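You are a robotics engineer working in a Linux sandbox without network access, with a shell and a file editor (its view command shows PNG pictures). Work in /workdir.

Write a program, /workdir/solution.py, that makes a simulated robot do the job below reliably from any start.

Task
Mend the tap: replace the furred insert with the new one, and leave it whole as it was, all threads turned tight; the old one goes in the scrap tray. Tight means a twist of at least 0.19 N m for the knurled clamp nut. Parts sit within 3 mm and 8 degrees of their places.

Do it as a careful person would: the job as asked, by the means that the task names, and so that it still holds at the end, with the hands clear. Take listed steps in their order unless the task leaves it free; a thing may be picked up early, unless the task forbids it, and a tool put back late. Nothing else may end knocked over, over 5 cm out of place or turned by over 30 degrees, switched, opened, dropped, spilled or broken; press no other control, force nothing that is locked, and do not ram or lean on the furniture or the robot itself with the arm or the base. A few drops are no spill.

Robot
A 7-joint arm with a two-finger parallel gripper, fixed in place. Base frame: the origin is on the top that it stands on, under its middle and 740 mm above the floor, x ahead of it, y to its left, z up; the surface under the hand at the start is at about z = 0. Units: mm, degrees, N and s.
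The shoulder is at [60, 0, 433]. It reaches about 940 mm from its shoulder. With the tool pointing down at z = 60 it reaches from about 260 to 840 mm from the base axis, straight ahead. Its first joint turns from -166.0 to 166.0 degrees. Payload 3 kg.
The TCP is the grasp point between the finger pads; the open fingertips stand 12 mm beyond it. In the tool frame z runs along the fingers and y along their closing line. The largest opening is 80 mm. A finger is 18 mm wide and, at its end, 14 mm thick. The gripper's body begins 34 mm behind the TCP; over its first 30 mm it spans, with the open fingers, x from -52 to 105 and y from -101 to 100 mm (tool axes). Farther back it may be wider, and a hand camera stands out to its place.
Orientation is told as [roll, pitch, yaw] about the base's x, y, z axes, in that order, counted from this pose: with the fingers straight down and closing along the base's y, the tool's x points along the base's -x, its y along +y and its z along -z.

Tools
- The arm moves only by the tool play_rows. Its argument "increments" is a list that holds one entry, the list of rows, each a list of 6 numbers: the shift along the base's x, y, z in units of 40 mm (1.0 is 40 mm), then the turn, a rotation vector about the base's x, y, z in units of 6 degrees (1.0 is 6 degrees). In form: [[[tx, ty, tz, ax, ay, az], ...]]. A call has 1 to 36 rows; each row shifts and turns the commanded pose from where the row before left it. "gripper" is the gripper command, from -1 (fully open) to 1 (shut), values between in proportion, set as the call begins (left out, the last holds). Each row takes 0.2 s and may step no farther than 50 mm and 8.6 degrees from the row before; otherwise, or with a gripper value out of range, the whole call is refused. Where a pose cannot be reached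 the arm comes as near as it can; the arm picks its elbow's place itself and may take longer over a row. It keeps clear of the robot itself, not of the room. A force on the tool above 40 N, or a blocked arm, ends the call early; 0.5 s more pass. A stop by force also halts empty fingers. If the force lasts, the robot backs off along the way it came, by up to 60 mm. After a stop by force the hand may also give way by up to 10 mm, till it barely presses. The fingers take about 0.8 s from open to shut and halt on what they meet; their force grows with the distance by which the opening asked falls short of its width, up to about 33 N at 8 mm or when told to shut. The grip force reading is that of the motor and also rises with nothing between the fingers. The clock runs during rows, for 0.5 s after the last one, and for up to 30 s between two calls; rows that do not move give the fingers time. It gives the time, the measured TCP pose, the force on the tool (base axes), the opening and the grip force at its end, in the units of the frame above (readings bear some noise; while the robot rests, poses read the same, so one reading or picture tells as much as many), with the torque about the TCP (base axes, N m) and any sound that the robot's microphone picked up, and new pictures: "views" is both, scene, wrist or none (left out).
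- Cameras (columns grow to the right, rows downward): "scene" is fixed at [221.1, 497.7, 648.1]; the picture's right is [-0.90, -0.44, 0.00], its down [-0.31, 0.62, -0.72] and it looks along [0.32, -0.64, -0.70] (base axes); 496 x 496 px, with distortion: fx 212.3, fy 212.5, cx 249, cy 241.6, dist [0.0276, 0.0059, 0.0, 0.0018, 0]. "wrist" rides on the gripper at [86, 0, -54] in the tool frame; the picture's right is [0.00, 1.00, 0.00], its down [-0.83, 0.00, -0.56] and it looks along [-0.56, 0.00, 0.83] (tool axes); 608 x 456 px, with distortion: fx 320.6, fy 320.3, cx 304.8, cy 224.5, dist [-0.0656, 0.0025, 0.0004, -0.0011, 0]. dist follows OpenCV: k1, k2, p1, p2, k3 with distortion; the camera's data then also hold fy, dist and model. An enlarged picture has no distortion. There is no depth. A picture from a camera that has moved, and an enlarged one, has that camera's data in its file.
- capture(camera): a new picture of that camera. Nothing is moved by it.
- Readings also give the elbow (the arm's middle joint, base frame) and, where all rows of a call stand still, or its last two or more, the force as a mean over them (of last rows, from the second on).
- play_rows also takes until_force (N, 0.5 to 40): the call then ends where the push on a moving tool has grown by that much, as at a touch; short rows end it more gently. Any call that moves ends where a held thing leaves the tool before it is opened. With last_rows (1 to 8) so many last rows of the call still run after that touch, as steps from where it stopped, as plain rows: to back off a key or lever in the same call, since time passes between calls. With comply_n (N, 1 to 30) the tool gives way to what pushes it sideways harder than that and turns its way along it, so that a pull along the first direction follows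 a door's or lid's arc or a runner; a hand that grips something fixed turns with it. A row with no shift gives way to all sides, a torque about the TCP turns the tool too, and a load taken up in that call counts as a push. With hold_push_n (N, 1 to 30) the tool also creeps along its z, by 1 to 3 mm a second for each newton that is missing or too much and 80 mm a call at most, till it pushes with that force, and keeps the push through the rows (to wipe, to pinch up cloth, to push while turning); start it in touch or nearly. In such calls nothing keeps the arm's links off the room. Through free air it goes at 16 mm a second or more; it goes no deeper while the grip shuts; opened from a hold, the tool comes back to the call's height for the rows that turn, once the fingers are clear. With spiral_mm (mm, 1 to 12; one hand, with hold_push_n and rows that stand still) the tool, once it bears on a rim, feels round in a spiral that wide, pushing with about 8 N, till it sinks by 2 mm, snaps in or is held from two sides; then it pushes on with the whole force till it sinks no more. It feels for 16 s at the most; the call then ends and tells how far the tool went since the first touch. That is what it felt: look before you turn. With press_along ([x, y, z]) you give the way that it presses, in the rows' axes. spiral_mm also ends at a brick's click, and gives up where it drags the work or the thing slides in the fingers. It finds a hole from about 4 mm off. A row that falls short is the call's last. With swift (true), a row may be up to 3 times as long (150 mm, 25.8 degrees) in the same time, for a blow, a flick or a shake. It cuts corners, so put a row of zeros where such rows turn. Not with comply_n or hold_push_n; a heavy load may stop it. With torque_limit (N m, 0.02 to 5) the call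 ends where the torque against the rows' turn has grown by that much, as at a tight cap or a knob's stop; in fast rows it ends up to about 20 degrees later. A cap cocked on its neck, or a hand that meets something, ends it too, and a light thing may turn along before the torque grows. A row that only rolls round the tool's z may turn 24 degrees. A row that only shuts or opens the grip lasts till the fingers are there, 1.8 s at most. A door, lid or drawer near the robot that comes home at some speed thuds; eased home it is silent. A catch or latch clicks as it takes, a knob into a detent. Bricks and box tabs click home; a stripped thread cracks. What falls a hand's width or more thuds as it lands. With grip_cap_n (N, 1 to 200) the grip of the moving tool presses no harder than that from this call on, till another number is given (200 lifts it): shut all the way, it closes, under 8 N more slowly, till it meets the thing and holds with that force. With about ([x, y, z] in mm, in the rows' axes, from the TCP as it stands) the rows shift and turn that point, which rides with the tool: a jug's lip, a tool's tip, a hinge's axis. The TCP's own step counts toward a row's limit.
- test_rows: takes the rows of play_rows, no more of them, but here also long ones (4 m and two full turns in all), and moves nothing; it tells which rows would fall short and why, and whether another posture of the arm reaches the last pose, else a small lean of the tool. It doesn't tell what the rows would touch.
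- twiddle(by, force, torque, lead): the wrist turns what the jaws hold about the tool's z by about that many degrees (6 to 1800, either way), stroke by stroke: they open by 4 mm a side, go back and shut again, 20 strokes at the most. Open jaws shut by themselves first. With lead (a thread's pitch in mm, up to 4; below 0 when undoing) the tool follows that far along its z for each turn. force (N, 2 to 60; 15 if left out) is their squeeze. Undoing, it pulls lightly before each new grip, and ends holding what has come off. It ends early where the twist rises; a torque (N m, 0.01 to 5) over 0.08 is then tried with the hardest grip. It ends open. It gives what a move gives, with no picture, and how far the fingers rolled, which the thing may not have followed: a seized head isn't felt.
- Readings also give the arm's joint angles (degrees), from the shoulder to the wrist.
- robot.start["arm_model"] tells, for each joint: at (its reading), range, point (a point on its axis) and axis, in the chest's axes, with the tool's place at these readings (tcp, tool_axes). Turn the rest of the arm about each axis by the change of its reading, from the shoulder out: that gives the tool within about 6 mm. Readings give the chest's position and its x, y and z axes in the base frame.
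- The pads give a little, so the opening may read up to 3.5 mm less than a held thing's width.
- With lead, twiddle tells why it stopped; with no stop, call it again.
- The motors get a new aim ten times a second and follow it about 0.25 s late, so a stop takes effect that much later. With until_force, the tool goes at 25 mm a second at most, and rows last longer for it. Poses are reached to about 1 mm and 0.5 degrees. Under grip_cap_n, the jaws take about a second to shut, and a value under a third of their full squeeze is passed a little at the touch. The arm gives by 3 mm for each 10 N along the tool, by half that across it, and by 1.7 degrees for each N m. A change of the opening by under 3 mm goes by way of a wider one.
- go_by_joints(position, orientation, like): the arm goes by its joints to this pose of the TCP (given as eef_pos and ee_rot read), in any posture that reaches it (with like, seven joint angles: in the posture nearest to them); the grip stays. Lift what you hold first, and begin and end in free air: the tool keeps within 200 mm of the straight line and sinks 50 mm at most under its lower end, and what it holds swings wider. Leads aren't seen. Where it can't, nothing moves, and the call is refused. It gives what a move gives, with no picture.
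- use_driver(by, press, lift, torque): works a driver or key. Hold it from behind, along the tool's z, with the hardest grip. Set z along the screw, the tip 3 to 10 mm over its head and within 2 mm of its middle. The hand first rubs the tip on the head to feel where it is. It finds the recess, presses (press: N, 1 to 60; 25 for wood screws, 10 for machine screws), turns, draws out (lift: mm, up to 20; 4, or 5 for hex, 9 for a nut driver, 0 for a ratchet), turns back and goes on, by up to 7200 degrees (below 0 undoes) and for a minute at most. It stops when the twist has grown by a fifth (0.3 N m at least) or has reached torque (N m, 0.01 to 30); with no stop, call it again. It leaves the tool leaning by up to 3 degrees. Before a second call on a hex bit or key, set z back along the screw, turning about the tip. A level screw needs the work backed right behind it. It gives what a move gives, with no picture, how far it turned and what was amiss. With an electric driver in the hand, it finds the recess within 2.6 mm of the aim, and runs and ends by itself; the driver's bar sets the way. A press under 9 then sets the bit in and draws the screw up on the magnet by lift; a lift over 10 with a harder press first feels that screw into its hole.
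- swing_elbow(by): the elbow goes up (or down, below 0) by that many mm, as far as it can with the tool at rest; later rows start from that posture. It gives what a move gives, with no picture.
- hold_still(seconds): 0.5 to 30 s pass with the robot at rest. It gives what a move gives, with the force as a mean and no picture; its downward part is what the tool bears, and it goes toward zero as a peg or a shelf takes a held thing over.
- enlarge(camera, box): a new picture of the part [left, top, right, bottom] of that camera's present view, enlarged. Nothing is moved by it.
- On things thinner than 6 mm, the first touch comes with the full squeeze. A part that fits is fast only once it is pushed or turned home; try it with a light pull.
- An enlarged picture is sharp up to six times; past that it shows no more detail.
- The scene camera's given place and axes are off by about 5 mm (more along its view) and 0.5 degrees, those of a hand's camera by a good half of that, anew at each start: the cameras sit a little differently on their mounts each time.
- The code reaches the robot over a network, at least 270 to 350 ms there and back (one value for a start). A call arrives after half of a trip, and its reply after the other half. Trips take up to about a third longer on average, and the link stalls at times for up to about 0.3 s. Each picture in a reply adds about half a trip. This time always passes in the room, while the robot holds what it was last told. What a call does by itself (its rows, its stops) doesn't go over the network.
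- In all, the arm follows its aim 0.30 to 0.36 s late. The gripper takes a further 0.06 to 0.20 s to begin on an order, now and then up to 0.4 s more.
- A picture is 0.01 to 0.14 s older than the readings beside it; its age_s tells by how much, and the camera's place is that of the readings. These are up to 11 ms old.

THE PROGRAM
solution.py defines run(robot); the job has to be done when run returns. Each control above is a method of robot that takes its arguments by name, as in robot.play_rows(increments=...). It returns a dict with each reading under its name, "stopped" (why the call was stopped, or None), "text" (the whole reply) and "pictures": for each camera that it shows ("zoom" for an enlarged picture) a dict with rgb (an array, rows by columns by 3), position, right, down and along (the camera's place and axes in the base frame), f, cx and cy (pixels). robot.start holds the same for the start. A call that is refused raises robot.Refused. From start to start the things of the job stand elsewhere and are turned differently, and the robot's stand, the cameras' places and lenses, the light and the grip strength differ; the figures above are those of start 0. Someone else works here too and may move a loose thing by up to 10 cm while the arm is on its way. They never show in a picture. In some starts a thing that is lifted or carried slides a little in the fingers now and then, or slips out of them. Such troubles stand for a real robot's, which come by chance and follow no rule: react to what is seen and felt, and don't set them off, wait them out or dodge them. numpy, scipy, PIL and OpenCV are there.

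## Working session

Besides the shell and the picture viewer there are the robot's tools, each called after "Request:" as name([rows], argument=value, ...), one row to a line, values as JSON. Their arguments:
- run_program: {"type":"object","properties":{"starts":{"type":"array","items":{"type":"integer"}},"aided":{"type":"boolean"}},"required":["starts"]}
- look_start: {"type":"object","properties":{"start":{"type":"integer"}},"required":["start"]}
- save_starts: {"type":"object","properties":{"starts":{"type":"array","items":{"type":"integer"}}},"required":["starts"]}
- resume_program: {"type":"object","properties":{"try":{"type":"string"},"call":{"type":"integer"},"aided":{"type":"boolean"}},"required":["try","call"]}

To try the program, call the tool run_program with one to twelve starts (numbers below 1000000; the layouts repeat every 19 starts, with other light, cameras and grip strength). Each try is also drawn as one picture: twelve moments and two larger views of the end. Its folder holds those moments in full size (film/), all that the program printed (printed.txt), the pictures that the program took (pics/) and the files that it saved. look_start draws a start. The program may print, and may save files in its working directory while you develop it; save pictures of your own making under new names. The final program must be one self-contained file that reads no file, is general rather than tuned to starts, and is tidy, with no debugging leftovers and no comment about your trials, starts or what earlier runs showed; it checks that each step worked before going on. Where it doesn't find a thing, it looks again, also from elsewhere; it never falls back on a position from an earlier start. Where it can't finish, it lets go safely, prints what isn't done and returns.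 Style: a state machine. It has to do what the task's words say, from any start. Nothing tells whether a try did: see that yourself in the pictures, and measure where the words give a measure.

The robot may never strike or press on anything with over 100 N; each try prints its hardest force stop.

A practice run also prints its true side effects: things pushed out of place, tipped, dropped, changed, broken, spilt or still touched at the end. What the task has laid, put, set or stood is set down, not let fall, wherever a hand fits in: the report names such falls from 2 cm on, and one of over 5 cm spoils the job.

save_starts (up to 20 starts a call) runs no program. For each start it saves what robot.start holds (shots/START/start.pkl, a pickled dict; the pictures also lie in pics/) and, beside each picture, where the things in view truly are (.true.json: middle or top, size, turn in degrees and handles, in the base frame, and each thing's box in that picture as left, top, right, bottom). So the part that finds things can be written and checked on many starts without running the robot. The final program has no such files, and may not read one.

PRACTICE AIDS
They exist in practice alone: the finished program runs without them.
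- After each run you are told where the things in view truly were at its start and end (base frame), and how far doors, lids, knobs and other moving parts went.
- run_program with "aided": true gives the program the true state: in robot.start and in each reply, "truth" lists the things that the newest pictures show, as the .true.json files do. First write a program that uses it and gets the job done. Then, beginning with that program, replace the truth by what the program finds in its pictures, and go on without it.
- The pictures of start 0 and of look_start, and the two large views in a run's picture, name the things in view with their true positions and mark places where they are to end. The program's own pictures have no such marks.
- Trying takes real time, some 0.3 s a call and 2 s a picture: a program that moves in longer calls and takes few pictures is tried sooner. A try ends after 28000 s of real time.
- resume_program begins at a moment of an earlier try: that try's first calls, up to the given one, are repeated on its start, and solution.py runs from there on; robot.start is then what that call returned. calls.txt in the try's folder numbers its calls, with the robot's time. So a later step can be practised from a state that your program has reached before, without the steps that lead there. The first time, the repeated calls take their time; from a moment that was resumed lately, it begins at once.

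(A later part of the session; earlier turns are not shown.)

```bash
cd /workdir; cat src/d_arm.py src/a_geometry.py src/b_things.py
```

```text
# ---------------------------------------------------------------- the arm

SHOULDER = np.array([60.0, 0.0, 433.0])
MAST = np.array([-170.0, 168.0])   # stands on a rear corner of the robot's stand
UPPER_ARM, FOREARM, HAND_LENGTH = 327.0, 393.0, 207.0
DOWN = pose(pitch=180)
WIDE_OPEN = 80.0
HARD, GENTLE, LIGHT = 200, 28, 4   # caps on the grip's force
ROW_UNITS = np.repeat([40, 6], 3)   # mm and degrees
LEAST_TWIST, MIDDLE_TWIST, MOST_TWIST = -90.0, 45.0, 180.0


class Setback(Exception):
    """A step did not work; it may be tried again."""


class OutOfReach(Setback):
    """The arm fell short of a pose."""


class HemmedIn(Setback):
    """The hand has no room to take the part."""


class Slipped(Setback):
    """The part has left the fingers."""


def bearing(place):
    return math.degrees(math.atan2(place[1] - SHOULDER[1], place[0] - SHOULDER[0]))


def twist_of(tool):
    """The hand's turn against the arm's own direction."""
    return wrap(yaw_of(tool @ DOWN) - bearing(tool[:, 3]) - MIDDLE_TWIST) + MIDDLE_TWIST


def upright(place, twist):
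    """The tool's pose with the fingers straight down."""
    return pose(place, bearing(place) + twist) @ DOWN


def wrist_of(tool):
    """How far the wrist is out from the shoulder, and how far over it."""
    out, along = np.r_[heading(bearing(tool[:, 3])), 0], tool[:3, 2]
    wrist = tool[:3, 3] - SHOULDER - HAND_LENGTH * along - 88 * (out - (out @ along) * along)
    return wrist @ out, wrist[2]


def shortfall(tool):
    """How far a pose must move out from the base (in, below 0) to be well within reach."""
    out, up = wrist_of(tool)
    least, most = (math.sqrt(max(r * r - up * up, 0)) - out for r in (218, 703))
    return min(max(0, least, 228 - norm(tool[:2, 3] - SHOULDER[:2])), most)


def strain(tool):
    """Roughly how far the sixth joint must bend back beyond an easy angle."""
    out, up = wrist_of(tool)
    span = math.hypot(out, up)
    slope = math.acos(min((FOREARM ** 2 + span ** 2 - UPPER_ARM ** 2) / (2 * FOREARM * span), 1))
    lean, heel = (math.asin(tool[:2, 2] @ heading(bearing(tool[:, 3]) + turn)) for turn in (0, 90))
    return max(0, math.degrees(slope + lean + abs(heel) / 2 - math.atan2(up, out)) - 102)


def within_reach(tool):
    return pose(shortfall(tool) * heading(bearing(tool[:, 3]))) @ tool


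def in_reach(tool):
    return shortfall(tool) == 0 and LEAST_TWIST + 10 <= twist_of(tool) <= MOST_TWIST - 10


def between(start, end, shares):
    """Poses on the straight way from one to another, with the wrist turning within its range."""
    def terms(tool):
        lean = tool @ inv(upright(tool[:3, 3], twist_of(tool)))
        return np.r_[tool[:3, 3], twist_of(tool),
                     Rotation.from_matrix(lean[:3, :3]).as_rotvec(degrees=True)]

    first, last = terms(start), terms(end)
    mixes = (first + share * (last - first) for share in shares)
    return [jogged(upright(x[:3], x[3]), np.r_[0, 0, 0, x[4:]]) for x in mixes]


def steps_through(poses):
    """The shifts and turns that lead from the first pose through the others."""
    poses = np.array(poses)
    turns = Rotation.from_matrix(poses[1:, :3, :3] @ poses[:-1, :3, :3].transpose(0, 2, 1))
    return np.hstack([np.diff(poses[:, :3, 3], axis=0), turns.as_rotvec(degrees=True)])


def rows_through(poses):
    return [(steps_through(poses) / ROW_UNITS).tolist()]


def leg(start, end, step=42.0, rate=8.0):
    """Poses to an end, at most step mm and rate degrees apart, with a soft start and stop."""
    count = max(norm(end[:3, 3] - start[:3, 3]) / step, abs(twist_of(end) - twist_of(start)) / rate)
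    ramp = 3 if step > 10 else 1
    while True:
        count = math.ceil(count) + 1
        speeds = np.minimum(np.minimum(np.arange(count) + 1, np.arange(count, 0, -1)), ramp)
        poses = between(start, end, np.cumsum(speeds) / speeds.sum())
        poses = [within_reach(tool) for tool in poses]
        steps = steps_through([within_reach(start)] + poses)
        over = max(norm(steps[:, :3], axis=1).max() / step, norm(steps[:, 3:], axis=1).max() / rate)
        if over <= 1:
            return poses
        count = count * min(over, 1.2) - 0.5


class Arm:
    """Moves the hand, keeps its readings and takes its pictures."""

    def __init__(self, robot):
        self.robot = robot
        self.part = None    # what the fingers hold
        self.held = None    # its pose in the tool's frame
        self.span = None    # the opening with which it was taken
        self.read(robot.start)
        self.aim = self.tool
        self.camera = Camera(robot.start["pictures"]["wrist"], self.tool)

    def read(self, reply):
        roll, pitch, yaw = reply["ee_rot"]
        self.tool = pose(reply["eef_pos"], yaw, pitch, roll) @ DOWN
        self.opening = reply["grip_width"]
        self.torque = reply["moment"][2]
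        self.joints = reply["joint angles"]
        self.elbow = reply["elbow"]

    def drift(self):
        """How far the elbow or the wrist has turned out of the arm's upright plane."""
        return max(abs(self.joints[2]), abs(self.joints[4]))

    def is_hooked(self):
        """Whether the forearm passes behind the mast."""
        x, y, _ = self.tool[:3, 3] - self.elbow
        return (MAST - self.elbow[:2]) @ (-y, x) < 85 * math.hypot(x, y)

    def unhook(self):
        """Leads the hand on round the mast, over the shoulder, until it is in front of it."""
        x, y = self.tool[:2, 3] - MAST
        angles = np.arange(math.degrees(math.atan2(y, x)) % 360, 400, 3)
        way = [upright((*MAST + 180 * heading(angle), 550), MIDDLE_TWIST) for angle in angles]
        self.spin(MIDDLE_TWIST)
        self.move(way[0])
        self.follow(way)

    def straighten(self, tool):
        """Goes to an upright pose in the plain posture; needs free air all round."""
        place = tool[:3, 3]
        like = [bearing(place), 0, 0, self.joints[3], 0, 50, -twist_of(tool)]
        self.read(self.robot.go_by_joints(position=place.tolist(), like=like,
                                          orientation=[0, 0, yaw_of(tool @ DOWN)]))
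        self.aim = tool

    def reaches(self, tool):
        """Asks the arm whether it can come down to a pose from where it is."""
        ends = [raised(end, max(0, 220 - end[2, 3])) for end in (self.aim, tool)]
        way = [within_reach(step) for step in between(*ends, np.linspace(0, 1, 5))]
        reply = self.robot.test_rows(increments=rows_through([self.aim, *way, raised(tool, -5)]))
        return f"{len(way) + 1} (row" not in reply["text"]

    def first_in_reach(self, options):
        """Of (pose, merit) pairs, the best pose that the arm reaches."""
        tools = [tool for tool, _ in ranked(options)]
        if not tools:
            raise Setback("no pose for the hand is within reach")
        return next(filter(self.reaches, tools[:8] + tools[8:80:4]), tools[0])

    def follow(self, poses, opening=None, **options):
        """Plays the rows through the poses; tells whether a touch or twist ended them early."""
        if opening is not None:
            options["gripper"] = float(np.clip(1 - opening / 40, -1, 1))
        guarded = options.keys() & {"until_force", "torque_limit", "hold_push_n"}
        stopped = None
        while poses and not stopped:
            batch, poses = poses[:36], poses[36:]
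            reply = self.robot.play_rows(increments=rows_through([self.aim] + batch), **options)
            self.read(reply)
            stopped = reply["stopped"] or ""
            miss = steps_through([self.tool, batch[-1]])
            short = "out of reach" in reply["text"] and not stopped and norm(miss) > 4
            if "row's line" in stopped:
                self.aim = raised(batch[-1], self.tool[2, 3] - batch[-1][2, 3])
            elif stopped or short or "hold_push_n" in options:
                self.aim = self.tool
            else:
                self.aim = batch[-1]
            if self.part:
                self.part.pose = self.tool @ self.held
                if self.opening < self.span - 6:
                    raise Slipped(f"the {self.part.name} slipped from the fingers")
            if short:
                raise OutOfReach("a pose was out of reach")
            if stopped and not guarded:
                raise Setback(stopped)
        return bool(stopped)

    def move(self, *goals, opening=None, wary=False):
        """Goes by way of the goals; when wary, slowly and only until it touches something."""
        goals = [within_reach(goal) for goal in goals]
        poses = [tool for start, end in zip([self.aim] + goals, goals) for tool in leg(start, end)]
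        if self.follow(poses, opening, **({"until_force": 8} if wary else {})):
            raise Setback("the hand met something on its way")

    def ease(self, goal, opening=None):
        """Comes slowly to a pose in free air nearby, and learns from what it is missed by."""
        for _ in range(3):
            self.follow(leg(self.aim, goal, 5, 3) + [goal], opening)
            close = norm(self.tool[:3, 3] - goal[:3, 3]) < 1.5
            self.aim = between(self.aim, self.tool, [0.35 if close else 0.8])[0]
            if close:
                return

    def feel(self, z, force, step=5.0, slow=0.0):
        """Goes straight up or down to a height, the last mm slowly; tells whether it touched."""
        end = raised(self.aim, z - self.aim[2, 3])
        if slow and self.aim[2, 3] > z + slow:
            poses = leg(self.aim, raised(end, slow), step) + leg(raised(end, slow), end, 2)
        else:
            poses = leg(self.aim, end, 2 if slow else step)
        return self.follow(poses, until_force=force)

    def spin(self, twist, rise=0.0, rate=22.0, **options):
        """Turns the hand on the spot."""
        start = upright(self.aim[:3, 3], twist_of(self.aim))
        end = upright(self.aim[:3, 3] + [0, 0, rise], twist)
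        return self.follow([start] + leg(start, end, 5, rate), **options)

    def shut_on(self, part, squeeze=HARD):
        """Closes the fingers and makes sure that they hold the part."""
        self.follow([self.aim], opening=0, grip_cap_n=squeeze)
        if not part.is_held_by(self.opening):
            self.follow([self.aim], opening=part.width + 26)
            raise Setback(f"the fingers did not close on the {part.name}")
        self.part, self.held, self.span = part, inv(self.tool) @ part.pose, self.opening
        self.held[1, 3] = 0

    def let_go(self, gap=24.0):
        self.part = None
        self.follow([self.aim], opening=self.opening + gap)

    def look(self):
        picture = self.robot.capture(camera="wrist")["pictures"]["wrist"]
        return View(self.camera, picture, self.opening)

    def look_at(self, thing, placed, margin):
        """An enlarged view of the room that a thing takes at a pose, with a margin round it."""
        low, high = (f(thing.shape.outline(), 0) for f in (np.min, np.max))
        corners = np.array(np.meshgrid(*zip(low - [margin, margin, 0], high + [margin, margin, 0])))
        to_camera = inv(self.tool @ self.camera.mount) @ placed
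        pixels = to_pixels(self.camera.lens, apply(to_camera, corners.reshape(3, -1).T))
        size = np.array(self.camera.lens["rgb"].shape[1::-1])
        pixels = np.clip(pixels, 0, size)
        half = size / 2 * np.clip((np.ptp(pixels, axis=0) / size).max(), 1 / 6, 1)
        if half[0] > 0.45 * size[0]:
            return self.look()
        middle = np.clip((pixels.min(0) + pixels.max(0)) / 2, half, size - half)
        box = [int(x) for x in np.r_[middle - half, middle + half]]
        picture = self.robot.enlarge(camera="wrist", box=box)["pictures"]["zoom"]
        return View(self.camera, picture, self.opening)

    def look_round(self, take=None):
        """Views to four sides from where the hand stands."""
        twists = np.linspace(LEAST_TWIST, MOST_TWIST, 4)
        views = []
        for twist in twists if twist_of(self.aim) < MIDDLE_TWIST else twists[::-1]:
            self.spin(twist)
            views.append((take or self.look)())
        return views
"""Mends a mixer tap: strips it, swaps the furred insert and builds it up again.

Units are mm, degrees, N and s. Poses are 4 x 4 matrices in the base frame.
"""
import math
from contextlib import suppress
from dataclasses import dataclass, field, replace
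from functools import partial
from itertools import chain, islice, product, takewhile

import cv2
import numpy as np
from numpy.linalg import inv, norm
from scipy import ndimage
from scipy.optimize import least_squares
from scipy.spatial.transform import Rotation


# ---------------------------------------------------------------- geometry

def pose(place=(0, 0, 0), yaw=0.0, pitch=0.0, roll=0.0):
    matrix = np.eye(4)
    matrix[:3, :3] = Rotation.from_euler("xyz", [roll, pitch, yaw], degrees=True).as_matrix()
    matrix[:len(place), 3] = place
    return matrix


def nudge(change):
    """The pose made of a shift and a rotation vector in degrees."""
    matrix = pose(change[:3])
    matrix[:3, :3] = Rotation.from_rotvec(change[3:], degrees=True).as_matrix()
    return matrix


def jogged(matrix, change):
    """A pose shifted and turned on the spot, in the base's axes."""
    return nudge(np.r_[matrix[:3, 3] + change[:3], change[3:]]) @ moved_to(matrix, (0, 0, 0))


def raised(matrix, z):
    return pose((0, 0, z)) @ matrix


def moved_to(matrix, place):
    moved = matrix.copy()
    moved[:len(place), 3] = place
    return moved


def apart(a, b):
    """The level distance between two poses."""
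    return norm(a[:2, 3] - b[:2, 3])


def apply(matrix, points):
    return np.asarray(points, float) @ matrix[:3, :3].T + matrix[:3, 3]


def wrap(angle, period=360.0):
    return (angle + period / 2) % period - period / 2


def yaw_of(matrix):
    return math.degrees(math.atan2(matrix[1, 0], matrix[0, 0]))


def tilt_of(matrix):
    return math.degrees(math.acos(np.clip(matrix[2, 2], -1, 1)))


def heading(angle):
    return np.array([math.cos(math.radians(angle)), math.sin(math.radians(angle))])


def circle(radius, z, x=0.0, y=0.0):
    """Points of a level circle, each with its tangent."""
    a = np.linspace(0, 2 * np.pi, int(np.clip(3 * radius, 12, 64)), endpoint=False)
    c, s = np.cos(a), np.sin(a)
    return np.c_[x + radius * c, y + radius * s, z + 0 * a, -s, c, 0 * a]


def line(start, end, spacing=2.0):
    """Points of a straight edge, each with its tangent."""
    start, end = np.array(start, float), np.array(end, float)
    length = norm(end - start)
    share = np.linspace(0, 1, int(np.clip(length / spacing, 5, 40)) + 2)[1:-1, None]
    return np.hstack([start + share * (end - start), 0 * share + (end - start) / length])


def rectangle(x0, x1, y, z, corner=0.0, spacing=2.0):
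    """The four sides of a level rectangle, without its rounded corners."""
    return [line((x0 + corner, -y, z), (x1 - corner, -y, z), spacing),
            line((x1, corner - y, z), (x1, y - corner, z), spacing),
            line((x1 - corner, y, z), (x0 + corner, y, z), spacing),
            line((x0, y - corner, z), (x0, corner - y, z), spacing)]


def posts(x, y, z0, z1):
    """The four upright edges of a block."""
    return [line((i * x, j * y, z0), (i * x, j * y, z1)) for i in (-1, 1) for j in (-1, 1)]


class Shape:
    """A thing's look: its sharp edges, and the solids that may hide them.

    drums are (radius, bottom, top) about the z axis, blocks (x0, x1, half width, bottom, top).
    """

    def __init__(self, edges=(), drums=(), blocks=()):
        self.edges, self.drums, self.blocks = list(edges), list(drums), list(blocks)

    def __add__(self, other):
        return Shape(self.edges + other.edges, self.drums + other.drums,
                     self.blocks + other.blocks)

    def raised(self, z):
        return Shape([edge + [0, 0, z, 0, 0, 0] for edge in self.edges],
                     [(r, z0 + z, z1 + z) for r, z0, z1 in self.drums],
                     [(x0, x1, y, z0 + z, z1 + z) for x0, x1, y, z0, z1 in self.blocks])

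    def bare(self):
        """The solids alone."""
        return Shape([], self.drums, self.blocks)

    def boxes(self):
        """The solids' bounding boxes, each as two opposite corners."""
        return ([((-r, -r, z0), (r, r, z1)) for r, z0, z1 in self.drums]
                + [((x0, -y, z0), (x1, y, z1)) for x0, x1, y, z0, z1 in self.blocks])

    def outline(self):
        """Points all over the outside."""
        rings = [circle(r, z) for r, z0, z1 in self.drums for z in np.arange(z1, z0, -20)]
        rims = [side for x0, x1, y, _, z1 in self.blocks for side in rectangle(x0, x1, y, z1)]
        return np.vstack(self.edges + rings + rims)[::3, :3]

    def seen_from(self, eye):
        """The edge points that can be seen from a place, with their tangents."""
        edges = np.vstack(self.edges + self.flanks(eye))
        return edges[~self.hides(edges[:, :3], eye)]

    def flanks(self, eye):
        """The outlines of the drums that are seen from their side."""
        lines = []
        for radius, z0, z1 in self.drums:
            if norm(eye[:2]) > max(1.7 * abs(eye[2] - z1), 2 * radius):
                for side in (-1, 1):
                    angle = math.atan2(eye[1], eye[0]) + side * math.acos(radius / norm(eye[:2]))
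                    x, y = radius * math.cos(angle), radius * math.sin(angle)
                    lines.append(line((x, y, z0), (x, y, z1)))
        return lines

    def hides(self, points, eye, skin=0.4):
        ray = eye - points
        ray[np.abs(ray) < 1e-6] = 1e-6

        def span(axis, low, high):
            ends = (np.array([[low + skin], [high - skin]]) - points[:, axis]) / ray[:, axis]
            return ends.min(0), ends.max(0)

        def crossed(*spans):
            enter, leave = zip(*spans)
            return np.maximum(np.max(enter, 0), 0) < np.minimum(np.min(leave, 0), 1)

        hidden = np.zeros(len(points), bool)
        flat = (ray[:, :2] ** 2).sum(1)
        nearest = -(points[:, :2] * ray[:, :2]).sum(1) / flat
        miss = ((points[:, :2] + nearest[:, None] * ray[:, :2]) ** 2).sum(1)
        for radius, z0, z1 in self.drums:
            half = np.sqrt(np.maximum((radius - skin) ** 2 - miss, 0) / flat)
            hidden |= crossed((nearest - half, nearest + half), span(2, z0, z1))
        for x0, x1, y, z0, z1 in self.blocks:
            hidden |= crossed(span(0, x0, x1), span(1, -y, y), span(2, z0, z1))
        return hidden


# ---------------------------------------------------------------- the things

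# The tap's origin is on the table under its column, with x along the spout.
# A part's origin is the middle of its foot.
PLATE = Shape(rectangle(-73.2, 134, 59, 6.7, 3) + [circle(31.8, 12.2)]
              + [circle(6.1, 8.6, x, y) for x in (-60.2, 119.4) for y in (-45, 45)],
              drums=[(28, 8, 87.5)], blocks=[(-73, 134, 59, 0, 6.5), (0, 126, 13.5, 50, 70)])
SPOUT = Shape(rectangle(30, 125, 12.5, 68)[:3])
SEAT = Shape([circle(20.7, 98), circle(18.6, 98.9), circle(27.7, 87.7)], drums=[(20.7, 88, 98)])
INSERT = Shape([circle(17.45, 20.85), circle(17.4, 0), circle(4, 21.3, 0, 10.5),
                circle(4, 21.3, 0, -10.5)] + rectangle(-7.9, 7.9, 3, 26.9, 0.7)
               + posts(7.9, 3, 21, 27) + rectangle(-3.6, 3.6, 3.6, 0),
               drums=[(17.4, 0, 21)], blocks=[(-7.9, 7.9, 3, 21, 27)])
STEM = Shape(rectangle(-4.93, 4.93, 4.93, 71.2, 0.7) + posts(4.93, 4.93, 50, 70),
             blocks=[(-5, 5, 5, 45, 71.2)])
BOSS = STEM + Shape([circle(11.65, 45.15)], drums=[(11.9, 30, 45)])
COLLAR = Shape([circle(18.95, 0), circle(18.85, 7.35)], drums=[(18.9, 0, 7.3)])
CORE = BOSS + Shape([circle(17.6, 0.5), circle(17.6, 7.1), circle(17.6, 11.8)],
                    drums=[(17.6, 0, 24)])
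CARTRIDGE = CORE + COLLAR.raised(23.4)
NUT = Shape([circle(23.95, 0), circle(21.7, 0), circle(23.95, 54.3), circle(23, 55.45),
             circle(13.25, 55.35)], drums=[(23.95, 0, 54.5)])
SHROUD = Shape([circle(27.8, 0), circle(25.3, 0), circle(25.75, 62.35), circle(13.45, 65.35)],
               drums=[(27.8, 0, 57), (25.7, 57, 62.3)])
RING = Shape([circle(16.35, 0), circle(16.45, 7.15), circle(8.65, 8)], drums=[(16.35, 0, 7.2)])
LEVER = Shape([circle(18.7, 0), circle(16.9, 23.85)] + rectangle(20, 90.5, 7.1, 20.4, 1)[:3]
              + rectangle(20, 90, 8.8, 18, 1)[::2] + rectangle(20, 90, 7.1, 9.4, 1)[::2]
              + rectangle(-5.5, 5.5, 5.5, 0),
              drums=[(18.7, 0, 22)], blocks=[(0, 91, 7.5, 10, 20), (0, 91, 9, 10, 18)])
HANDLE_END = (62, 0, 15)
BODY = sum((SPOUT.raised(z) for z in (-20, -40, -60)), PLATE + SEAT)   # with no room under it
WHOLE = PLATE + SPOUT + SHROUD.raised(88) + RING.raised(156).bare() + LEVER.raised(163)
TRAY = Shape(rectangle(-64.7, 64.7, 54.7, 23, 12) + rectangle(-60.5, 60.5, 50.5, 25, 9))
TRAY_FLOOR = 4.0

# Weights for the logarithms of red, green and blue: on that colour the sum is 1 over the table's.
BLUE = (-4.5, 0.0, 4.5)
GREEN = (-6.0, 12.0, -6.0)


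@dataclass(eq=False)
class Thing:
    """A loose thing: its look, how it is held and fitted, and where it is thought to be."""
    name: str
    shape: Shape
    radius: float
    height: float
    period: int = 0       # the turn after which it looks the same; 0 if it is round
    seat: float = 0.0     # the height of its foot as it sits loose in the tap
    mouth: float = 0.0    # the height that its foot must clear on the way in or out
    grip: float = 0.0     # the TCP's height over its foot
    width: float = 0.0    # the opening that holds it there
    waist: float = 0.0    # how far from its foot it is taken when it lies on its side
    crown: float = 0.0    # the height of its foot when it stands on its head
    handle: float = 0.0   # the room that its handle adds to its radius
    tint: tuple = None
    likeness: float = 0.7  # the share of its edges that a picture must show
    keeps_turn: bool = True  # whether it goes back turned just as it came out
    rest: np.ndarray = field(default_factory=pose)  # how it lies on a level surface
    sag: np.ndarray = field(default_factory=pose)   # from its seat to its place in the whole tap
    pose: np.ndarray = None

    def fitted(self, tap):
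        return raised(tap, self.seat) @ self.sag

    def rests(self, rolls):
        """The ways in which it may come to lie, with so many rolls when it is on its side."""
        rolls = np.linspace(0, self.period, rolls if self.period else 1, endpoint=False)
        sides = [pose((0, 0, self.radius), pitch=90) @ pose(yaw=roll)
                 for roll in ((-84, 84) if self.handle else rolls)]
        head = pose((0, 0, self.crown), pitch=180)
        return [self.rest] + sides * bool(self.waist) + [head] * bool(self.crown)

    def perches(self):
        """The ways in which it may come to hang on the tap; a long sleeve may do so aslant."""
        feet = np.arange(self.seat, self.mouth + 4, 6)
        slants = product(feet[1:-4:2], (13, 27)) if self.crown > 40 else ()
        return [pose((0, 0, foot), pitch=tilt) for foot, tilt in chain(zip(feet, 0 * feet), slants)]

    def settled(self, placed):
        """Its pose once it has been let go on the table."""
        return pose(placed[:2, 3], yaw_of(placed)) @ self.rest if tilt_of(placed) < 60 else placed

    def middle(self, placed):
        return apply(placed, (0, 0, self.height / 2))

    def is_held_by(self, opening):
        """Whether fingers that have shut to an opening can be holding it."""
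        return opening > 6 if self.handle and not self.stands else abs(opening - self.width) < 3.5

    @property
    def extent(self):
        return self.radius + self.handle

    @property
    def stands(self):
        return tilt_of(self.pose) < 45


class Things:
    def __init__(self):
        self.lever = Thing("lever", LEVER, 18.7, 26, 360, 164.5, 182, 14.5, 37.4, 12, 25, handle=41,
                           likeness=0.5, rest=pose((0, 0, 2.5), pitch=7), sag=pose(pitch=3))
        self.ring = Thing("heat stop ring", RING, 16.5, 8, 0, 156, 182, 14.6, 31.7, 4)
        self.shroud = Thing("shroud", SHROUD, 28, 66, 0, 88, 182, 63, 55, 44, 65.5, likeness=0.6)
        self.nut = Thing("clamp nut", NUT, 24, 56, 0, 94, 182, 56.5, 47.6, 36, 55.5, likeness=0.6,
                         keeps_turn=False, sag=pose((0, 0, -5)))
        self.collar = Thing("pressure ring", COLLAR, 19, 8, 0, 133.4, 182, 15.5, 37, 4)
        self.cartridge = Thing("cartridge", CARTRIDGE, 18, 72, 90, 110, 116, 46.5, 23.5, 46)
        self.old = Thing("furred insert", INSERT, 17.5, 28, 180, 88, 99, 24.5, 33.6, 10.5, 21)
        self.new = Thing("new insert", INSERT, 17.5, 28, 180, 88, 99, 24.5, 33.6, 10.5, 21,
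                         tint=BLUE, keeps_turn=False)
        self.tray = Thing("scrap tray", TRAY, 85, 25, 180, tint=GREEN, likeness=0.4)
        self.stack = [self.lever, self.ring, self.shroud, self.nut, self.cartridge]
        self.all = self.stack + [self.old, self.new, self.tray]
```

```bash
cd /workdir; cat src/c_vision.py; cat src/z_dev.py; cat hook4.py; cat sub.py; cat build.sh
```

```text
# ---------------------------------------------------------------- vision

# The side views of a finger's tip and of its root: out from the pad, and along the tool.
FINGER_PROFILES = [[(-1, 13), (16, 13), (16, -8), (-1, -8)],
                   [(3, -4), (16, -2), (30, -22), (30, -45), (13, -45), (10, -24)]]
MOUNT_PLAY = np.array([2.8, 2.8, 4.5, 0.3, 0.3, 0.3])   # how far the camera may sit off


class Camera:
    """The hand camera: where it rides on the tool, the error in that, and its colour cast."""

    def __init__(self, picture, tool):
        self.mount = inv(tool) @ self.stated(picture)
        self.lens = picture
        self.table_colour = np.zeros(3)
        self.doubt(np.zeros(6))

    def doubt(self, error):
        """Takes an error as a first guess, of which nothing is known for sure."""
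        self.error = error
        self.knowledge = np.diag(MOUNT_PLAY ** -2)

    @staticmethod
    def stated(picture):
        matrix = pose(picture["position"])
        matrix[:3, :3] = np.transpose([picture["right"], picture["down"], picture["along"]])
        return matrix


def to_pixels(picture, points):
    """Projects points that are given in the camera's own axes."""
    depth = np.maximum(points[..., 2], 1e-3)
    x, y = (np.clip(points[..., i] / depth, -2, 2) for i in (0, 1))
    k1, k2, p1, p2, k3 = picture.get("dist", np.zeros(5))
    r = x * x + y * y
    gain = 1 + r * (k1 + r * (k2 + r * k3))
    x, y = (x * gain + 2 * p1 * x * y + p2 * (r + 2 * x * x),
            y * gain + 2 * p2 * x * y + p1 * (r + 2 * y * y))
    return np.stack([picture["cx"] + picture["f"] * x,
                     picture["cy"] + picture.get("fy", picture["f"]) * y], -1)


def sample(image, pixels, border=cv2.BORDER_CONSTANT):
    pixels = np.asarray(pixels, np.float32)
    return cv2.remap(image, pixels[..., 0], pixels[..., 1], cv2.INTER_LINEAR, borderMode=border)


def slopes(image):
    return [cv2.Scharr(image, cv2.CV_32F, dx, 1 - dx, scale=1 / 32) for dx in (1, 0)]


class View:
    """One picture of the hand camera, with the fingers masked out."""

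    def __init__(self, camera, picture, opening):
        self.camera, self.picture = camera, picture
        self.stated = camera.stated(picture)
        self.tool = self.stated @ inv(camera.mount)
        self.rgb = cv2.GaussianBlur(np.asarray(picture["rgb"], np.float32) / 255, (0, 0), 1.0)
        self.lab = cv2.cvtColor(self.rgb, cv2.COLOR_RGB2Lab)
        self.slopes = slopes(self.lab)
        self.usable = np.zeros(self.rgb.shape[:2], np.uint8)
        self.usable[3:-3, 3:-3] = 1
        for side in (-1, 1):
            for profile in FINGER_PROFILES:
                corners = [(x, side * (opening / 2 + y), z) for y, z in profile for x in (-11, 11)]
                outline = self.project(apply(self.tool, corners)).round().astype(np.int32)
                cv2.fillConvexPoly(self.usable, cv2.convexHull(outline), 0)

    @property
    def frame(self):
        return self.stated @ nudge(self.camera.error)

    @property
    def eye(self):
        return self.frame[:3, 3]

    def project(self, points):
        return to_pixels(self.picture, apply(inv(self.frame), points))

    def shows(self, pixels):
        return sample(self.usable, pixels) > 0

    def ignore(self, shape, placed):
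        """Masks out the edges of a thing whose pose is known."""
        points = apply(placed, shape.seen_from(apply(inv(placed), self.eye))[:, :3])
        radii = 3 * self.picture["f"] / norm(points - self.eye, axis=1)
        for (x, y), radius in zip(self.project(points), radii):
            cv2.circle(self.usable, (round(x), round(y)), math.ceil(radius), 0, -1)

    def colours(self, points):
        """The logarithms of red, green and blue at a grid of points, and which of them show."""
        pixels = self.project(points)
        return np.log(sample(self.rgb, pixels) + 0.016), self.shows(pixels)

    def edge_field(self, points):
        """Edges on a level grid of points: strength and doubled direction as a complex number."""
        pixels = self.project(points)
        gx, gy = slopes(sample(self.lab, pixels, cv2.BORDER_REPLICATE))
        field = (gx * gx - gy * gy + 2j * gx * gy).sum(-1)
        size = np.sqrt(np.abs(field))
        shown = ndimage.binary_erosion(self.shows(pixels))
        return field / (size + 1e-6) / (size + 2.0) * shown

    def match(self, shape, placed, reach):
        """Pairs a shape's edge points with the picture's edges within reach (mm) of them.

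        Gives the points, their pixels, the edge's normal there, a weight, and the pixels to a mm.
        """
        edges = shape.seen_from(apply(inv(placed), self.eye))
        points = apply(placed, edges[:, :3])
        pixels = self.project(points)
        keep = self.shows(pixels[None])[0] if len(edges) else np.zeros(0, bool)
        if keep.sum() < 3:
            return None
        edges, points, pixels = edges[keep], points[keep], pixels[keep]
        along = self.project(apply(placed, edges[:, :3] + 0.1 * edges[:, 3:])) - pixels
        along /= norm(along, axis=1, keepdims=True) + 1e-9
        across = along[:, ::-1] * [1, -1]
        scale = self.picture["f"] / norm(points - self.eye, axis=1)
        width = max(reach * np.median(scale), 2.0)
        steps = np.arange(-math.ceil(width) - 1, math.ceil(width) + 1.5)
        probes = pixels[:, None] + steps[:, None] * across[:, None]
        gx, gy = (sample(g, probes) for g in self.slopes)
        rise, drift = (norm(gx * d[:, None, :1] + gy * d[:, None, 1:], axis=2)
                       for d in (across, along))
        strength = np.maximum(rise - 2 * drift - 0.15, 0) * self.shows(probes)
        strength = strength / (strength + 1.0)
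        before, middle, after = rise[:, :-2], rise[:, 1:-1], rise[:, 2:]
        merit = strength[:, 1:-1] * (middle >= before) * (middle > after)
        index = np.arange(len(edges)), (merit * np.exp(-(steps[1:-1] / width) ** 2)).argmax(1)
        bend = np.minimum(before + after - 2 * middle, -1e-6)[index]
        offset = steps[1:-1][index[1]] + np.clip((before - after)[index] / (2 * bend), -1, 1)
        return edges[:, :3], pixels + offset[:, None] * across, across, merit[index], scale


def search(shape, views, guess, half, cell, turns=(0,), count=1):
    """Tries a shape at every place of a square round a guess; gives the best poses."""
    eye = np.mean([view.eye for view in views], 0)
    edges = shape.seen_from(apply(inv(guess), eye if half < 200 else guess[:3, 3] + [0, 0, 2e3]))
    edges = edges[np.abs(edges[:, 3:] @ guess[2, :3]) < 0.8]
    edges = edges[::max(1, len(edges) // 160)]
    arms, tangents = edges[:, :3] @ guess[:3, :3].T, edges[:, 3:] @ guess[:3, :3].T
    size = 2 * int(half / cell) + 1
    rim = int(norm(arms[:, :2], axis=1).max() / cell) + 2
    axis = (np.arange(size + 2 * rim) - size // 2 - rim) * cell
    gx, gy = np.meshgrid(axis, axis)
    levels = np.round(arms[:, 2] / cell).astype(int)
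    fields = {}
    for level in set(levels):
        grid = np.dstack([gx, gy, 0 * gx + arms[levels == level, 2].mean()]) + guess[:3, 3]
        field = sum(view.edge_field(grid) for view in views)
        fields[level] = [cv2.GaussianBlur(part.astype(np.float32), (0, 0), 0.7)
                         for part in (field.real, field.imag)]
    best, best_turn = np.full((size, size), -np.inf), np.zeros((size, size))
    for turn in turns:
        spin = np.exp(1j * math.radians(turn))
        spots = (arms[:, 0] + 1j * arms[:, 1]) * spin / cell + rim * (1 + 1j)
        facings = -((tangents[:, 0] + 1j * tangents[:, 1]) * spin) ** 2
        score = np.zeros((size, size), np.float32)
        for spot, facing, level in zip(spots, facings, levels):
            i, j = round(spot.imag), round(spot.real)
            for part, share in zip(fields[level], (facing.real, facing.imag)):
                score += np.float32(share) * part[i:i + size, j:j + size]
        best_turn[score > best] = turn
        best = np.maximum(best, score)
    peaks = np.argwhere(best == ndimage.maximum_filter(best, 7))
    found = []
    for i, j in sorted(peaks, key=lambda peak: -best[tuple(peak)])[:count]:
        placed = pose(yaw=best_turn[i, j]) @ guess
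        placed[:3, 3] = guess[:3, 3] + [axis[j + rim], axis[i + rim], 0]
        found.append(placed)
    return found


def refine(shape, views, guess, freedom, reaches=(3, 2, 1.2, 0.8), calibrate=False):
    """Draws a pose onto the edges in the views; gives it and how well they agree (0 to 1).

    freedom holds how far the pose may be off: three shifts and three turns in the base's axes.
    With calibrate, the camera's error is corrected as well.
    """
    camera = views[0].camera
    free = np.flatnonzero(np.r_[freedom, [calibrate] * 6])
    prior = np.zeros((12, 12))
    prior[:6, :6] = np.diag(np.maximum(freedom, 1e-3) ** -2.0)
    prior[6:, 6:] = camera.knowledge
    start = np.r_[np.zeros(6), camera.error]
    state, normal, agreement = start.copy(), prior, 0.0
    for reach in reaches:
        pairs = [(view, view.match(shape, jogged(guess, state[:6]), reach)) for view in views]
        pairs = [(view, *match) for view, match in pairs if match]
        if not pairs:
            break
        merit, scale = (np.concatenate([pair[i] for pair in pairs]) for i in (4, 5))

        def misses(x):
            placed, eye = jogged(guess, x[:6]), nudge(x[6:])
            return np.concatenate([
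                ((to_pixels(view.picture, apply(inv(view.stated @ eye) @ placed, points))
                  - pixels) * across).sum(1) for view, points, pixels, across, _, _ in pairs])

        miss = misses(state)
        jacobian = np.transpose([(misses(state + 0.01 * np.eye(12)[i]) - miss) / 0.01
                                 for i in free])
        noise = np.hypot(0.6, 0.25 * scale)
        step = np.zeros(len(free))
        for _ in range(6):
            left = miss + jacobian @ step
            spread = np.maximum(0.3 * reach * scale, 0.7)
            weight = merit / (1 + (left / spread) ** 2) ** 2 / noise ** 2 / 4
            normal = prior[np.ix_(free, free)] + jacobian.T @ (weight[:, None] * jacobian)
            pull = jacobian.T @ (weight * miss) + (prior @ (state - start))[free]
            step = -np.linalg.solve(normal, pull)
        state[free] += step
        camera.error = state[6:].copy()
        agreed = (merit > 0.15) & (np.abs(left) < np.hypot(1.0, 0.5 * scale))
        agreement = agreed.sum() / max(len(agreed), 40)
    if calibrate and agreement:
        camera.knowledge = inv(inv(normal)[-6:, -6:])
    return jogged(guess, state[:6]), agreement


def ranked(fits):
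    """Tuples in the order of their last entry, the highest first."""
    return sorted(fits, key=lambda fit: -fit[-1])


def colours_on(views, placed, radius, z):
    """The colours that the views show on a circle about a pose."""
    spots = apply(placed, circle(radius, z)[None, :, :3])
    return np.vstack([colours[shown] for colours, shown in (v.colours(spots) for v in views)])


def has_tint(thing, views, placed):
    if thing.tint is None:
        return True
    seen = colours_on(views, placed, 0.7 * thing.radius, 0.75 * thing.height)
    return len(seen) > 0 and np.median((seen - views[0].camera.table_colour) @ thing.tint) > 1


def turns_of(thing, guess, step):
    """The turns about the upright that make a thing at a pose look different."""
    return np.arange(0, 360 if 10 < tilt_of(guess) < 135 else thing.period or 1, step)


def candidates(thing, views, guesses, half, allowed=lambda placed: True):
    """The poses that a thing may have in a wide square round the guesses, the likeliest first."""
    big = thing.extent > 40
    fits = []
    for guess in guesses:
        turns = turns_of(thing, guess, 5 if big else 15)
        places = search(thing.shape, views, guess, half, 4 if big else 2.5, turns, 100)
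        places = (place for place in places if allowed(place) and has_tint(thing, views, place))
        fits += [refine(thing.shape, views, place, [5, 5, 0, 0, 0, 6], (5, 3, 2))
                 for place in islice(places, 6)]
    return [placed for placed, _ in ranked(
        (placed, agreement - apart(placed, guesses[0]) / 2500) for placed, agreement in fits)]


def identify(part, views, guesses, allowed, likeness):
    """A part's pose, however it has fallen, if close views show it near one of the guesses."""
    fits = []
    for guess in guesses:
        turns = turns_of(part, guess, 6)
        for place in search(part.shape, views, guess, 15 + part.height / 2, 1.5, turns, 2):
            if allowed(place) and has_tint(part, views, place):
                placed, agreement = refine(part.shape, views, place, [2, 2, 3, 0, 0, 4])
                lift = placed[2, 3] - guess[2, 3]
                fits.append((raised(placed, -lift * (abs(lift) < 3.5)), agreement))
    for placed, _ in ranked(fits)[:3]:
        tipped, agreement = refine(part.shape, views, placed, [3, 3, 5, 8, 8, 4], (5, 4, 3, 2, 1.2))
        fits.append((tipped, agreement - 0.06))
    fits = ranked((placed, agreement - tilt_of(placed) / 4000) for placed, agreement in fits)
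    return fits[0][0] if fits and fits[0][1] > likeness else None


def turns_near(thing):
    """The turns to try about a thing's expected one."""
    span = min(thing.period / 2, 90 if thing.shape is INSERT else 45)
    return np.arange(-span, span + 1, 3)


def steadied(thing, placed, guess):
    """The cartridge's thin stem tells its turn only roughly, so a small change is not believed."""
    change = wrap(yaw_of(placed) - yaw_of(guess))
    return placed @ pose(yaw=-change) if thing.period == 90 and abs(change) < 6 else placed


def locate(thing, view, guess, half):
    """A standing thing's pose, if the view shows it within half (mm) of a guess."""
    freedom = [2, 2, 0, 0, 0, 5 * bool(thing.period)]
    places = search(thing.shape, [view], guess, half, max(1, half / 15), turns_near(thing), 2)
    fits = [refine(thing.shape, [view], place, freedom) for place in places + [guess]]
    placed, agreement = max(fits, key=lambda fit: fit[1] - 0.01 * apart(fit[0], guess))
    if agreement < thing.likeness or not has_tint(thing, [view], placed):
        return None
    return steadied(thing, placed, guess)


def locate_held(part, view, guess):
    """A part's pose between the fingers, where it may have turned, sunk or tipped."""
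    freedom = np.array([2, 2, 1.5, 0, 0, 5.0 * bool(part.period)])
    place = search(part.shape, [view], guess, 4, 0.5, turns_near(part))[0]
    placed, agreement = refine(part.shape, [view], place, freedom)
    tipped, better = refine(part.shape, [view], placed, freedom + [1, 1, 0, 4, 4, 0])
    if part.shape is LEVER or (tilt_of(inv(placed) @ tipped) > 3 and better > agreement + 0.05):
        placed, agreement = tipped, better
    return steadied(part, placed, guess) if agreement >= part.likeness - 0.15 else None


def find_taps(views, centre, half):
    """The poses that the whole tap may have, each with its agreement, the likeliest first."""
    places = search(WHOLE, views, pose(centre[:2]), half, 5, np.arange(0, 360, 4), 3)
    return ranked(refine(WHOLE, views, place, [8, 8, 3, 0, 0, 5], (8, 5, 3)) for place in places)


def fit_tap(views, guess):
    """The whole tap's pose and agreement; corrects the camera's error on it."""
    views[0].camera.doubt(views[0].camera.error)
    return refine(WHOLE, views, guess, [20, 20, 0, 0, 0, 10], (8, 6, 4, 3, 3, 2, 1.2), True)


def reconcile(views, centre):
    """Finds the tap in each view alone, and the pose and camera error that fit them all."""
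    views[0].camera.doubt(np.zeros(6))
    sights = ranked((view, *find_taps([view], centre, 90)[0]) for view in views)
    corners = [(-73, -59, 0), (134, 59, 0), (0, 0, 180)]

    def misses(x):
        gaps = [apply(view.stated @ nudge(x[3:]) @ inv(view.stated) @ seen, corners)
                - apply(pose(x[:2], x[2]), corners) for view, seen, _ in sights]
        return np.r_[np.ravel(gaps), x[3:] / MOUNT_PLAY]

    best = sights[0][1]
    x = least_squares(misses, np.r_[best[:2, 3], yaw_of(best), np.zeros(6)], loss="cauchy",
                      f_scale=4).x
    views[0].camera.doubt(x[3:])
    return pose(x[:2], x[2])


def cluttered(views, grid):
    """Which points of a grid on the table show something other than the bare top."""
    colours, shown = (np.array(x) for x in zip(*(view.colours(grid) for view in views)))
    spread = norm(grid - grid.mean((0, 1)), axis=2)
    red, green, blue = np.moveaxis(colours, -1, 0)
    redness, blueness, light = (x - np.median(x[shown & (spread < 300)])
                                for x in (red - green, blue - green, green))
    bare = shown & (np.abs(redness) < 0.07) & (-0.2 < blueness) & (blueness < 0.045)
    other = (bare & (light > -0.5)).sum(0) <= 0.55 * shown.sum(0)
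    groove = shown & (ndimage.grey_closing(light, (1, 11, 11)) - light > 0.09)
    seam = (groove.sum(0) > 0.6 * shown.sum(0)) & (spread > 380)   # where the top meets a wall
    return other | ndimage.binary_dilation(seam, iterations=2)


# ================================================================ development appendix
import json as _json, time as _time, traceback as _tb
from PIL import Image as _Image
_LOG = open('log.txt', 'w')
def _log(*a): print(*a, file=_LOG, flush=True)
np.set_printoptions(precision=2, suppress=True, linewidth=200)
_S = dict(n=0, calls=0, job=None, state='', truth={}, r=None)
_NAMES = {'lever':'tap lever','heat stop ring':'heat stop ring','shroud':'tap shroud','clamp nut':'knurled clamp nut','cartridge':'tap cartridge','furred insert':'furred insert','new insert':'new insert','scrap tray':'scrap tray','pressure ring':'pressure ring'}
def _p(m): return 'None' if m is None else '(%.1f %.1f %.1f y%.1f t%.1f)' % (*m[:3, 3], yaw_of(m), tilt_of(m))
def _true(th):
    t = _S['truth'].get(_NAMES[th.name])
    return '' if not t else 'TRUE %s y%s t%s' % (t.get('centre', t.get('top')), t['yaw'], t.get('tilt'))
_T0 = _time.time()
def _count():
    _S['calls'] += 1
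    if _S['calls'] > 1500 or _time.time() - _T0 > 4000: raise RuntimeError('dev cap')
class _Spy:
    def __init__(s, robot): s.robot = robot; s.start = robot.start; s.Refused = robot.Refused; _S['r'] = robot.start
    def _note(s, r):
        _count()
        _S['truth'].update({t['name']: t for t in (r.get('truth') or [])})
        for k, p in (r.get('pictures') or {}).items():
            job = _S['job']
            name = '%03d_%s_%s%s' % (_S['n'], _S['state'], job.part.name.split()[-1 if 'insert' not in job.part.name else 0] if job.steps else '', 'z' if k == 'zoom' else ''); _S['n'] += 1
            _Image.fromarray(p['rgb']).save(name + '.png', compress_level=1)
            _json.dump({a: np.array(b).tolist() for a, b in p.items() if a != 'rgb'} | {'eef': _S['r']['eef_pos'], 'rot': _S['r']['ee_rot'], 'truth': _S['truth'], 'w': _S['r']['grip_width'], 'err': job.arm.camera.error.tolist()}, open(name + '.json', 'w'))
            _log(_S['calls'], '   pic', name)
        return r
    def capture(s, **k): return s._note(s.robot.capture(**k))
    def test_rows(s, **k):
        r = s.robot.test_rows(**k); _count()
        if 'every row' not in r['text']: _log(_S['calls'], '   test', r['text'][:170])
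        return r
    def go_by_joints(s, **k):
        j = _S['r']['joint angles']
        try: r = s._note(s.robot.go_by_joints(**k))
        except s.Refused as e: _count(); _log(_S['calls'], '   go_by_joints refused', e, j); raise
        _S['r'] = r; _log(_S['calls'], '   go_by_joints', j, '->', r['joint angles'], 't', r['time'], 'e', np.round(np.array(r['eef_pos']) - k['position'], 1), r['stopped'] or '')
        return r
    def enlarge(s, **k): return s._note(s.robot.enlarge(**k))
    def play_rows(s, **k):
        rows = np.array(k['increments'][0]); goal = _S['job'].arm.aim[:3, 3] + rows[:, :3].sum(0) * 40
        r = s._note(s.robot.play_rows(**k)); _S['r'] = r
        extra = [l[:150] for l in r['text'].split('\n') if not l.startswith(('joints allow', 'mean force', 'stopped in')) and l.split(':')[0] not in ('time','eef_pos','ee_rot','contact_force','moment','grip_width','finger_force','joint angles','elbow','chest position','chest axes')]
        _log(_S['calls'], ' n%d' % len(rows), {a[:7]: round(b, 2) for a, b in k.items() if a != 'increments'} or '', 't', r['time'], 'p', r['eef_pos'], 'e', np.round(np.array(r['eef_pos']) - goal, 1), 'r', r['ee_rot'], 'F', r['contact_force'], 'Mz', r['moment'][2], 'w', r['grip_width'], 'f', r['finger_force'], 'j', ' '.join('%.0f' % j for j in r['joint angles']), 'STOP ' + r['stopped'][:50] if r['stopped'] else '', extra or '')
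        return r
def _wrap_state(name):
    f = getattr(Job, name)
    def g(self):
        _S['state'] = name; t = _time.process_time()
        _log('==', name, self.part.name if self.steps else '', 'tries', self.tries)
        try: return f(self)
        except Exception as e: _log('!!', type(e).__name__, e); raise
        finally:
            if name in ('survey', 'find_axis'): _log('   tap', _p(self.bench.tap), 'tray', _p(self.things.tray.pose), 'new', _p(self.things.new.pose), 'cam', self.arm.camera.error, _true(self.things.shroud), 'cpu %.1f' % (_time.process_time() - t))
    g.__name__ = name
    setattr(Job, name, g)
for _n in 'unfold survey look search shove dangle grasp find_axis unscrew lift park regrasp scrap fit tighten check back_off after_slip finish give_up'.split(): _wrap_state(_n)
_refine = refine
def refine(*a, **k):
    out = _refine(*a, **k); _S.setdefault('ag', []).append(round(float(out[1]), 2)); return out
def _wrap_fn(name):
    f = globals()[name]
    def g(thing, view, guess, *a):
        _S['ag'] = []; out = f(thing, view, guess, *a)
        _log('   ', name, thing.name, 'guess', _p(guess), '->', _p(out), _S['ag'], _true(thing)); return out
    globals()[name] = g
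_wrap_fn('locate'); _wrap_fn('locate_held')
_identify = identify
def identify(part, views, guesses, *a):
    _S['ag'] = []; out = _identify(part, views, guesses, *a)
    _log('    identify', part.name, 'guess', _p(guesses[0]), '->', _p(out), sorted(_S['ag'])[::-1][:6], _true(part)); return out
_grasp = Bench.grasp
def _g(self, part, now):
    tool = _grasp(self, part, now); _log('    grasp pose', _p(tool @ DOWN), 'twist %.0f room %.0f' % (twist_of(tool), clearance(tool, part.width + 26, self.solids(part)))); return tool
Bench.grasp = _g
def run(robot):
    job = _S['job'] = Job(_Spy(robot))
    try: job.run()
    except Exception: _log(_tb.format_exc()); print(_tb.format_exc()[-600:])
    print('end', _S['r']['time'], 'calls', _S['calls'], 'left', len(job.steps))

# practice: lets a part go at a chance moment after it is taken, as a slip would
import random
_rng = random.Random(0); _H = dict(plan={}, rows=None)
_follow = Arm.follow
def _f(self, poses, opening=None, **options):
    job = _S['job']
    key = (job.part.name, job.deliver.__name__) if job.steps else None
    if self.part and key in _H['plan'] and _S['state'] in ('lift', 'park', 'fit', 'scrap') and 'hold_push_n' not in options:
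        left = _H['plan'][key]
        if left >= len(poses): _H['plan'][key] -= len(poses)
        else:
            del _H['plan'][key]
            if left: _follow(self, poses[:left], opening, **options)
            part, self.part = self.part, None
            print('DROP', key, _S['state'], _p(part.pose), 'off %.0f' % apart(part.pose, job.bench.tap))
            with suppress(Setback): _follow(self, [self.aim] + poses[left:left + 2], opening=self.opening + 6)
            with suppress(Setback): _follow(self, [self.aim], opening=0)
            self.part = part
            if self.opening < self.span - 6: raise Slipped('practice')
            print('  caught again')
            poses = poses[left + 2:] or poses[-1:]
    return _follow(self, poses, opening, **options)
Arm.follow = _f
_adv = Job.advance
def _a(self):
    _H['plan'].pop((self.part.name, self.deliver.__name__), None)
    if not _H['plan'] and _SHORT and self.part is not self.things.nut: print('ALL RECOVERED'); return self.finish
    return _adv(self)
Job.advance = _a
_run = run
_SHORT = False
def run(robot):
    _rng.seed(int(robot.start['pictures']['wrist']['rgb'].sum()))
    keys = [(n, 'park') for n in ('lever', 'heat stop ring', 'shroud', 'clamp nut', 'cartridge')] + [('furred insert', 'scrap')] + [(n, 'fit') for n in ('new insert', 'cartridge', 'clamp nut', 'shroud', 'heat stop ring', 'lever')]
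    _H['plan'] = {k: _rng.randrange(3, 52 if k[1] == 'fit' else 36) for k in _rng.sample(keys, 4)}
    print(_H['plan'])
    _run(robot)
def sub(f,a,b,n=1):
    s=open(f).read(); assert s.count(a)>=1,(f,a); open(f,'w').write(s.replace(a,b,n))
def cut(f,a,b,new):
    s=open(f).read(); i=s.index(a); j=s.index(b,i) if b else len(s); open(f,'w').write(s[:i]+new+s[j:])
V,A,B,J,G,T,D=['/workdir/src/'+x+'.py' for x in ('c_vision','d_arm','e_bench','f_job','a_geometry','b_things','z_dev')]
#!/bin/bash
# build.sh [dev|final]
cat src/[a-y]_*.py > mend.py
[ "$1" = dev ] && cat mend.py src/z_dev.py > solution.py
[ "$1" = final ] && cp mend.py solution.py
python3 -c "import mend"
```

```bash
cd /workdir; ls; ls tries | tail -30; cat lg.sh tl.sh
```

```text
__pycache__
build.sh
bundle.py
chain.py
dev.py
dims.json
dv.py
exp
exp1.py
exp2.py
fake.py
feas.py
fk.py
hook.py
hook2.py
hook3.py
hook4.py
ld.py
lg.sh
lst.py
mend.py
mk.sh
mont.py
pics
runs
shots
solution.py
sp.py
src
src_v1
src_v2
src_v3
src_v4
src_v5
src_v6
start0
state.pkl
sub.py
tl.sh
#!/bin/bash
# lg.sh run pattern before after
grep -B${3:-5} -A${4:-10} -E "$2" runs/$1/log.txt | sed -E "s/ e \[[^]]*\]//; s/Mz \S+ //; s/: the force on the tool changed by ?//; s/ +/ /g" | cut -c1-${5:-230}
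#!/bin/bash
# tl.sh run partname [n]: timeline after the last drop
awk -v p="== after_slip $2" 'index($0,p){f=1} f' runs/$1/log.txt | grep -E "^==|^!!|identify|HANG|LETGO|grasp pose|locate" | sed -E 's/guess \([^)]*\) //; s/\[(0\.[0-9]*)[0-9, .]*\]/\1/; s/ +/ /g'"; s/$2 //" | cut -c1-140 | grep -vE "^== (look|lift|back_off|search|grasp|park)" | head -${3:-30}ls: cannot access 'tries': No such file or directory
```

```bash
cd /workdir; ls runs | tail -15; d=$(ls -d runs/055*8 | head -3); echo $d; grep -n "force on the tool" runs/055_start8/log.txt 2>/dev/null | cut -c1-200 | head
```

```text
053_start119
053_start1949
054_start103
055_start0
055_start1
055_start10
055_start14
055_start16
055_start2
055_start3
055_start4
055_start6
055_start7
055_start8
055_start9
runs/055_start8
48:41  n24 {'until_f': 4} t 76.6 p [403.6, 609.7, 16.5] e [ 0.9 -0.8  9.9] r [0.1, -3.9, -179.5] F [-0.5, 0.7, 0.9] Mz 0.01 w 37.6 f 30.8 j 51 67 11 76 -12 40 -116 STOP stopped in row 22: the force on
69:56  n24 {'until_f': 4} t 107.1 p [133.4, 686.3, 14.1] e [-0.5  0.7 10. ] r [-0.1, 0.0, -156.4] F [-0.1, -0.8, 1.9] Mz -0.01 w 31.8 f 30.9 j 71 66 15 81 -24 36 -106 STOP stopped in row 21: the force
90:71  n24 {'until_f': 4} t 140.1 p [148.9, 581.3, 62.6] e [-0.1  0.6 10.1] r [0.1, 0.3, 51.2] F [0.2, -0.9, 0.2] Mz 0.01 w 54.8 f 31.5 j 82 45 -1 113 2 22 28 STOP stopped in row 21: the force on the 
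143:115  n36 {'until_f': 4} t 234.2 p [277.4, 620.9, 187.7] e [ -0.6   0.7 105.9] r [0.0, 0.2, -119.5] F [0.4, -0.7, 0.9] Mz -0.03 w 12.2 f 31.0 j 42 43 32 101 -30 45 -152 STOP stopped in row 3: the f
164:132  n21 {'until_f': 15} t 272.0 p [277.9, 619.6, 149.3] e [ -0.4  -0.9 -99.5] r [0.0, 0.0, 104.9] F [0.6, 1.8, -0.3] Mz -0.03 w 46.8 f 30.5 j 60 43 12 101 -13 38 -26 STOP stopped in row 3: the fo
187:149  n13  t 304.3 p [277.8, 620.2, 150.5] e [-0.4  0.2 -1.5] r [-0.3, -0.2, 57.1] F [-0.3, 0.2, -0.1] Mz -0.1 w 47.8 f 30.8 j 70 42 0 101 -1 37 14 STOP stopped in row 6: the force on the tool pass
188:!! Setback stopped in row 6: the force on the tool passed its limit at 40 N (the readings are from after the stop); the commanded pose is now the measured one
210:166  n13  t 337.0 p [278.0, 619.9, 151.6] e [-0.4 -0.  -0.4] r [0.3, 0.1, 163.6] F [0.1, -0.8, 0.7] Mz -0.07 w 47.7 f 30.7 j 54 43 17 100 -19 39 -81 STOP stopped in row 11: the force on the tool p
211:!! Setback stopped in row 11: the force on the tool passed its limit at 40 N (the readings are from after the stop); the commanded pose is now the measured one
234:184  n7 {'until_f': 10} t 370.1 p [277.9, 620.5, 152.2] e [ -0.2   0.2 -12.1] r [-0.2, 0.1, -119.6] F [0.1, 0.1, 0.8] Mz -0.04 w 47.3 f 30.7 j 38 50 36 99 -39 44 -147 STOP stopped in row 4: the fo
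```

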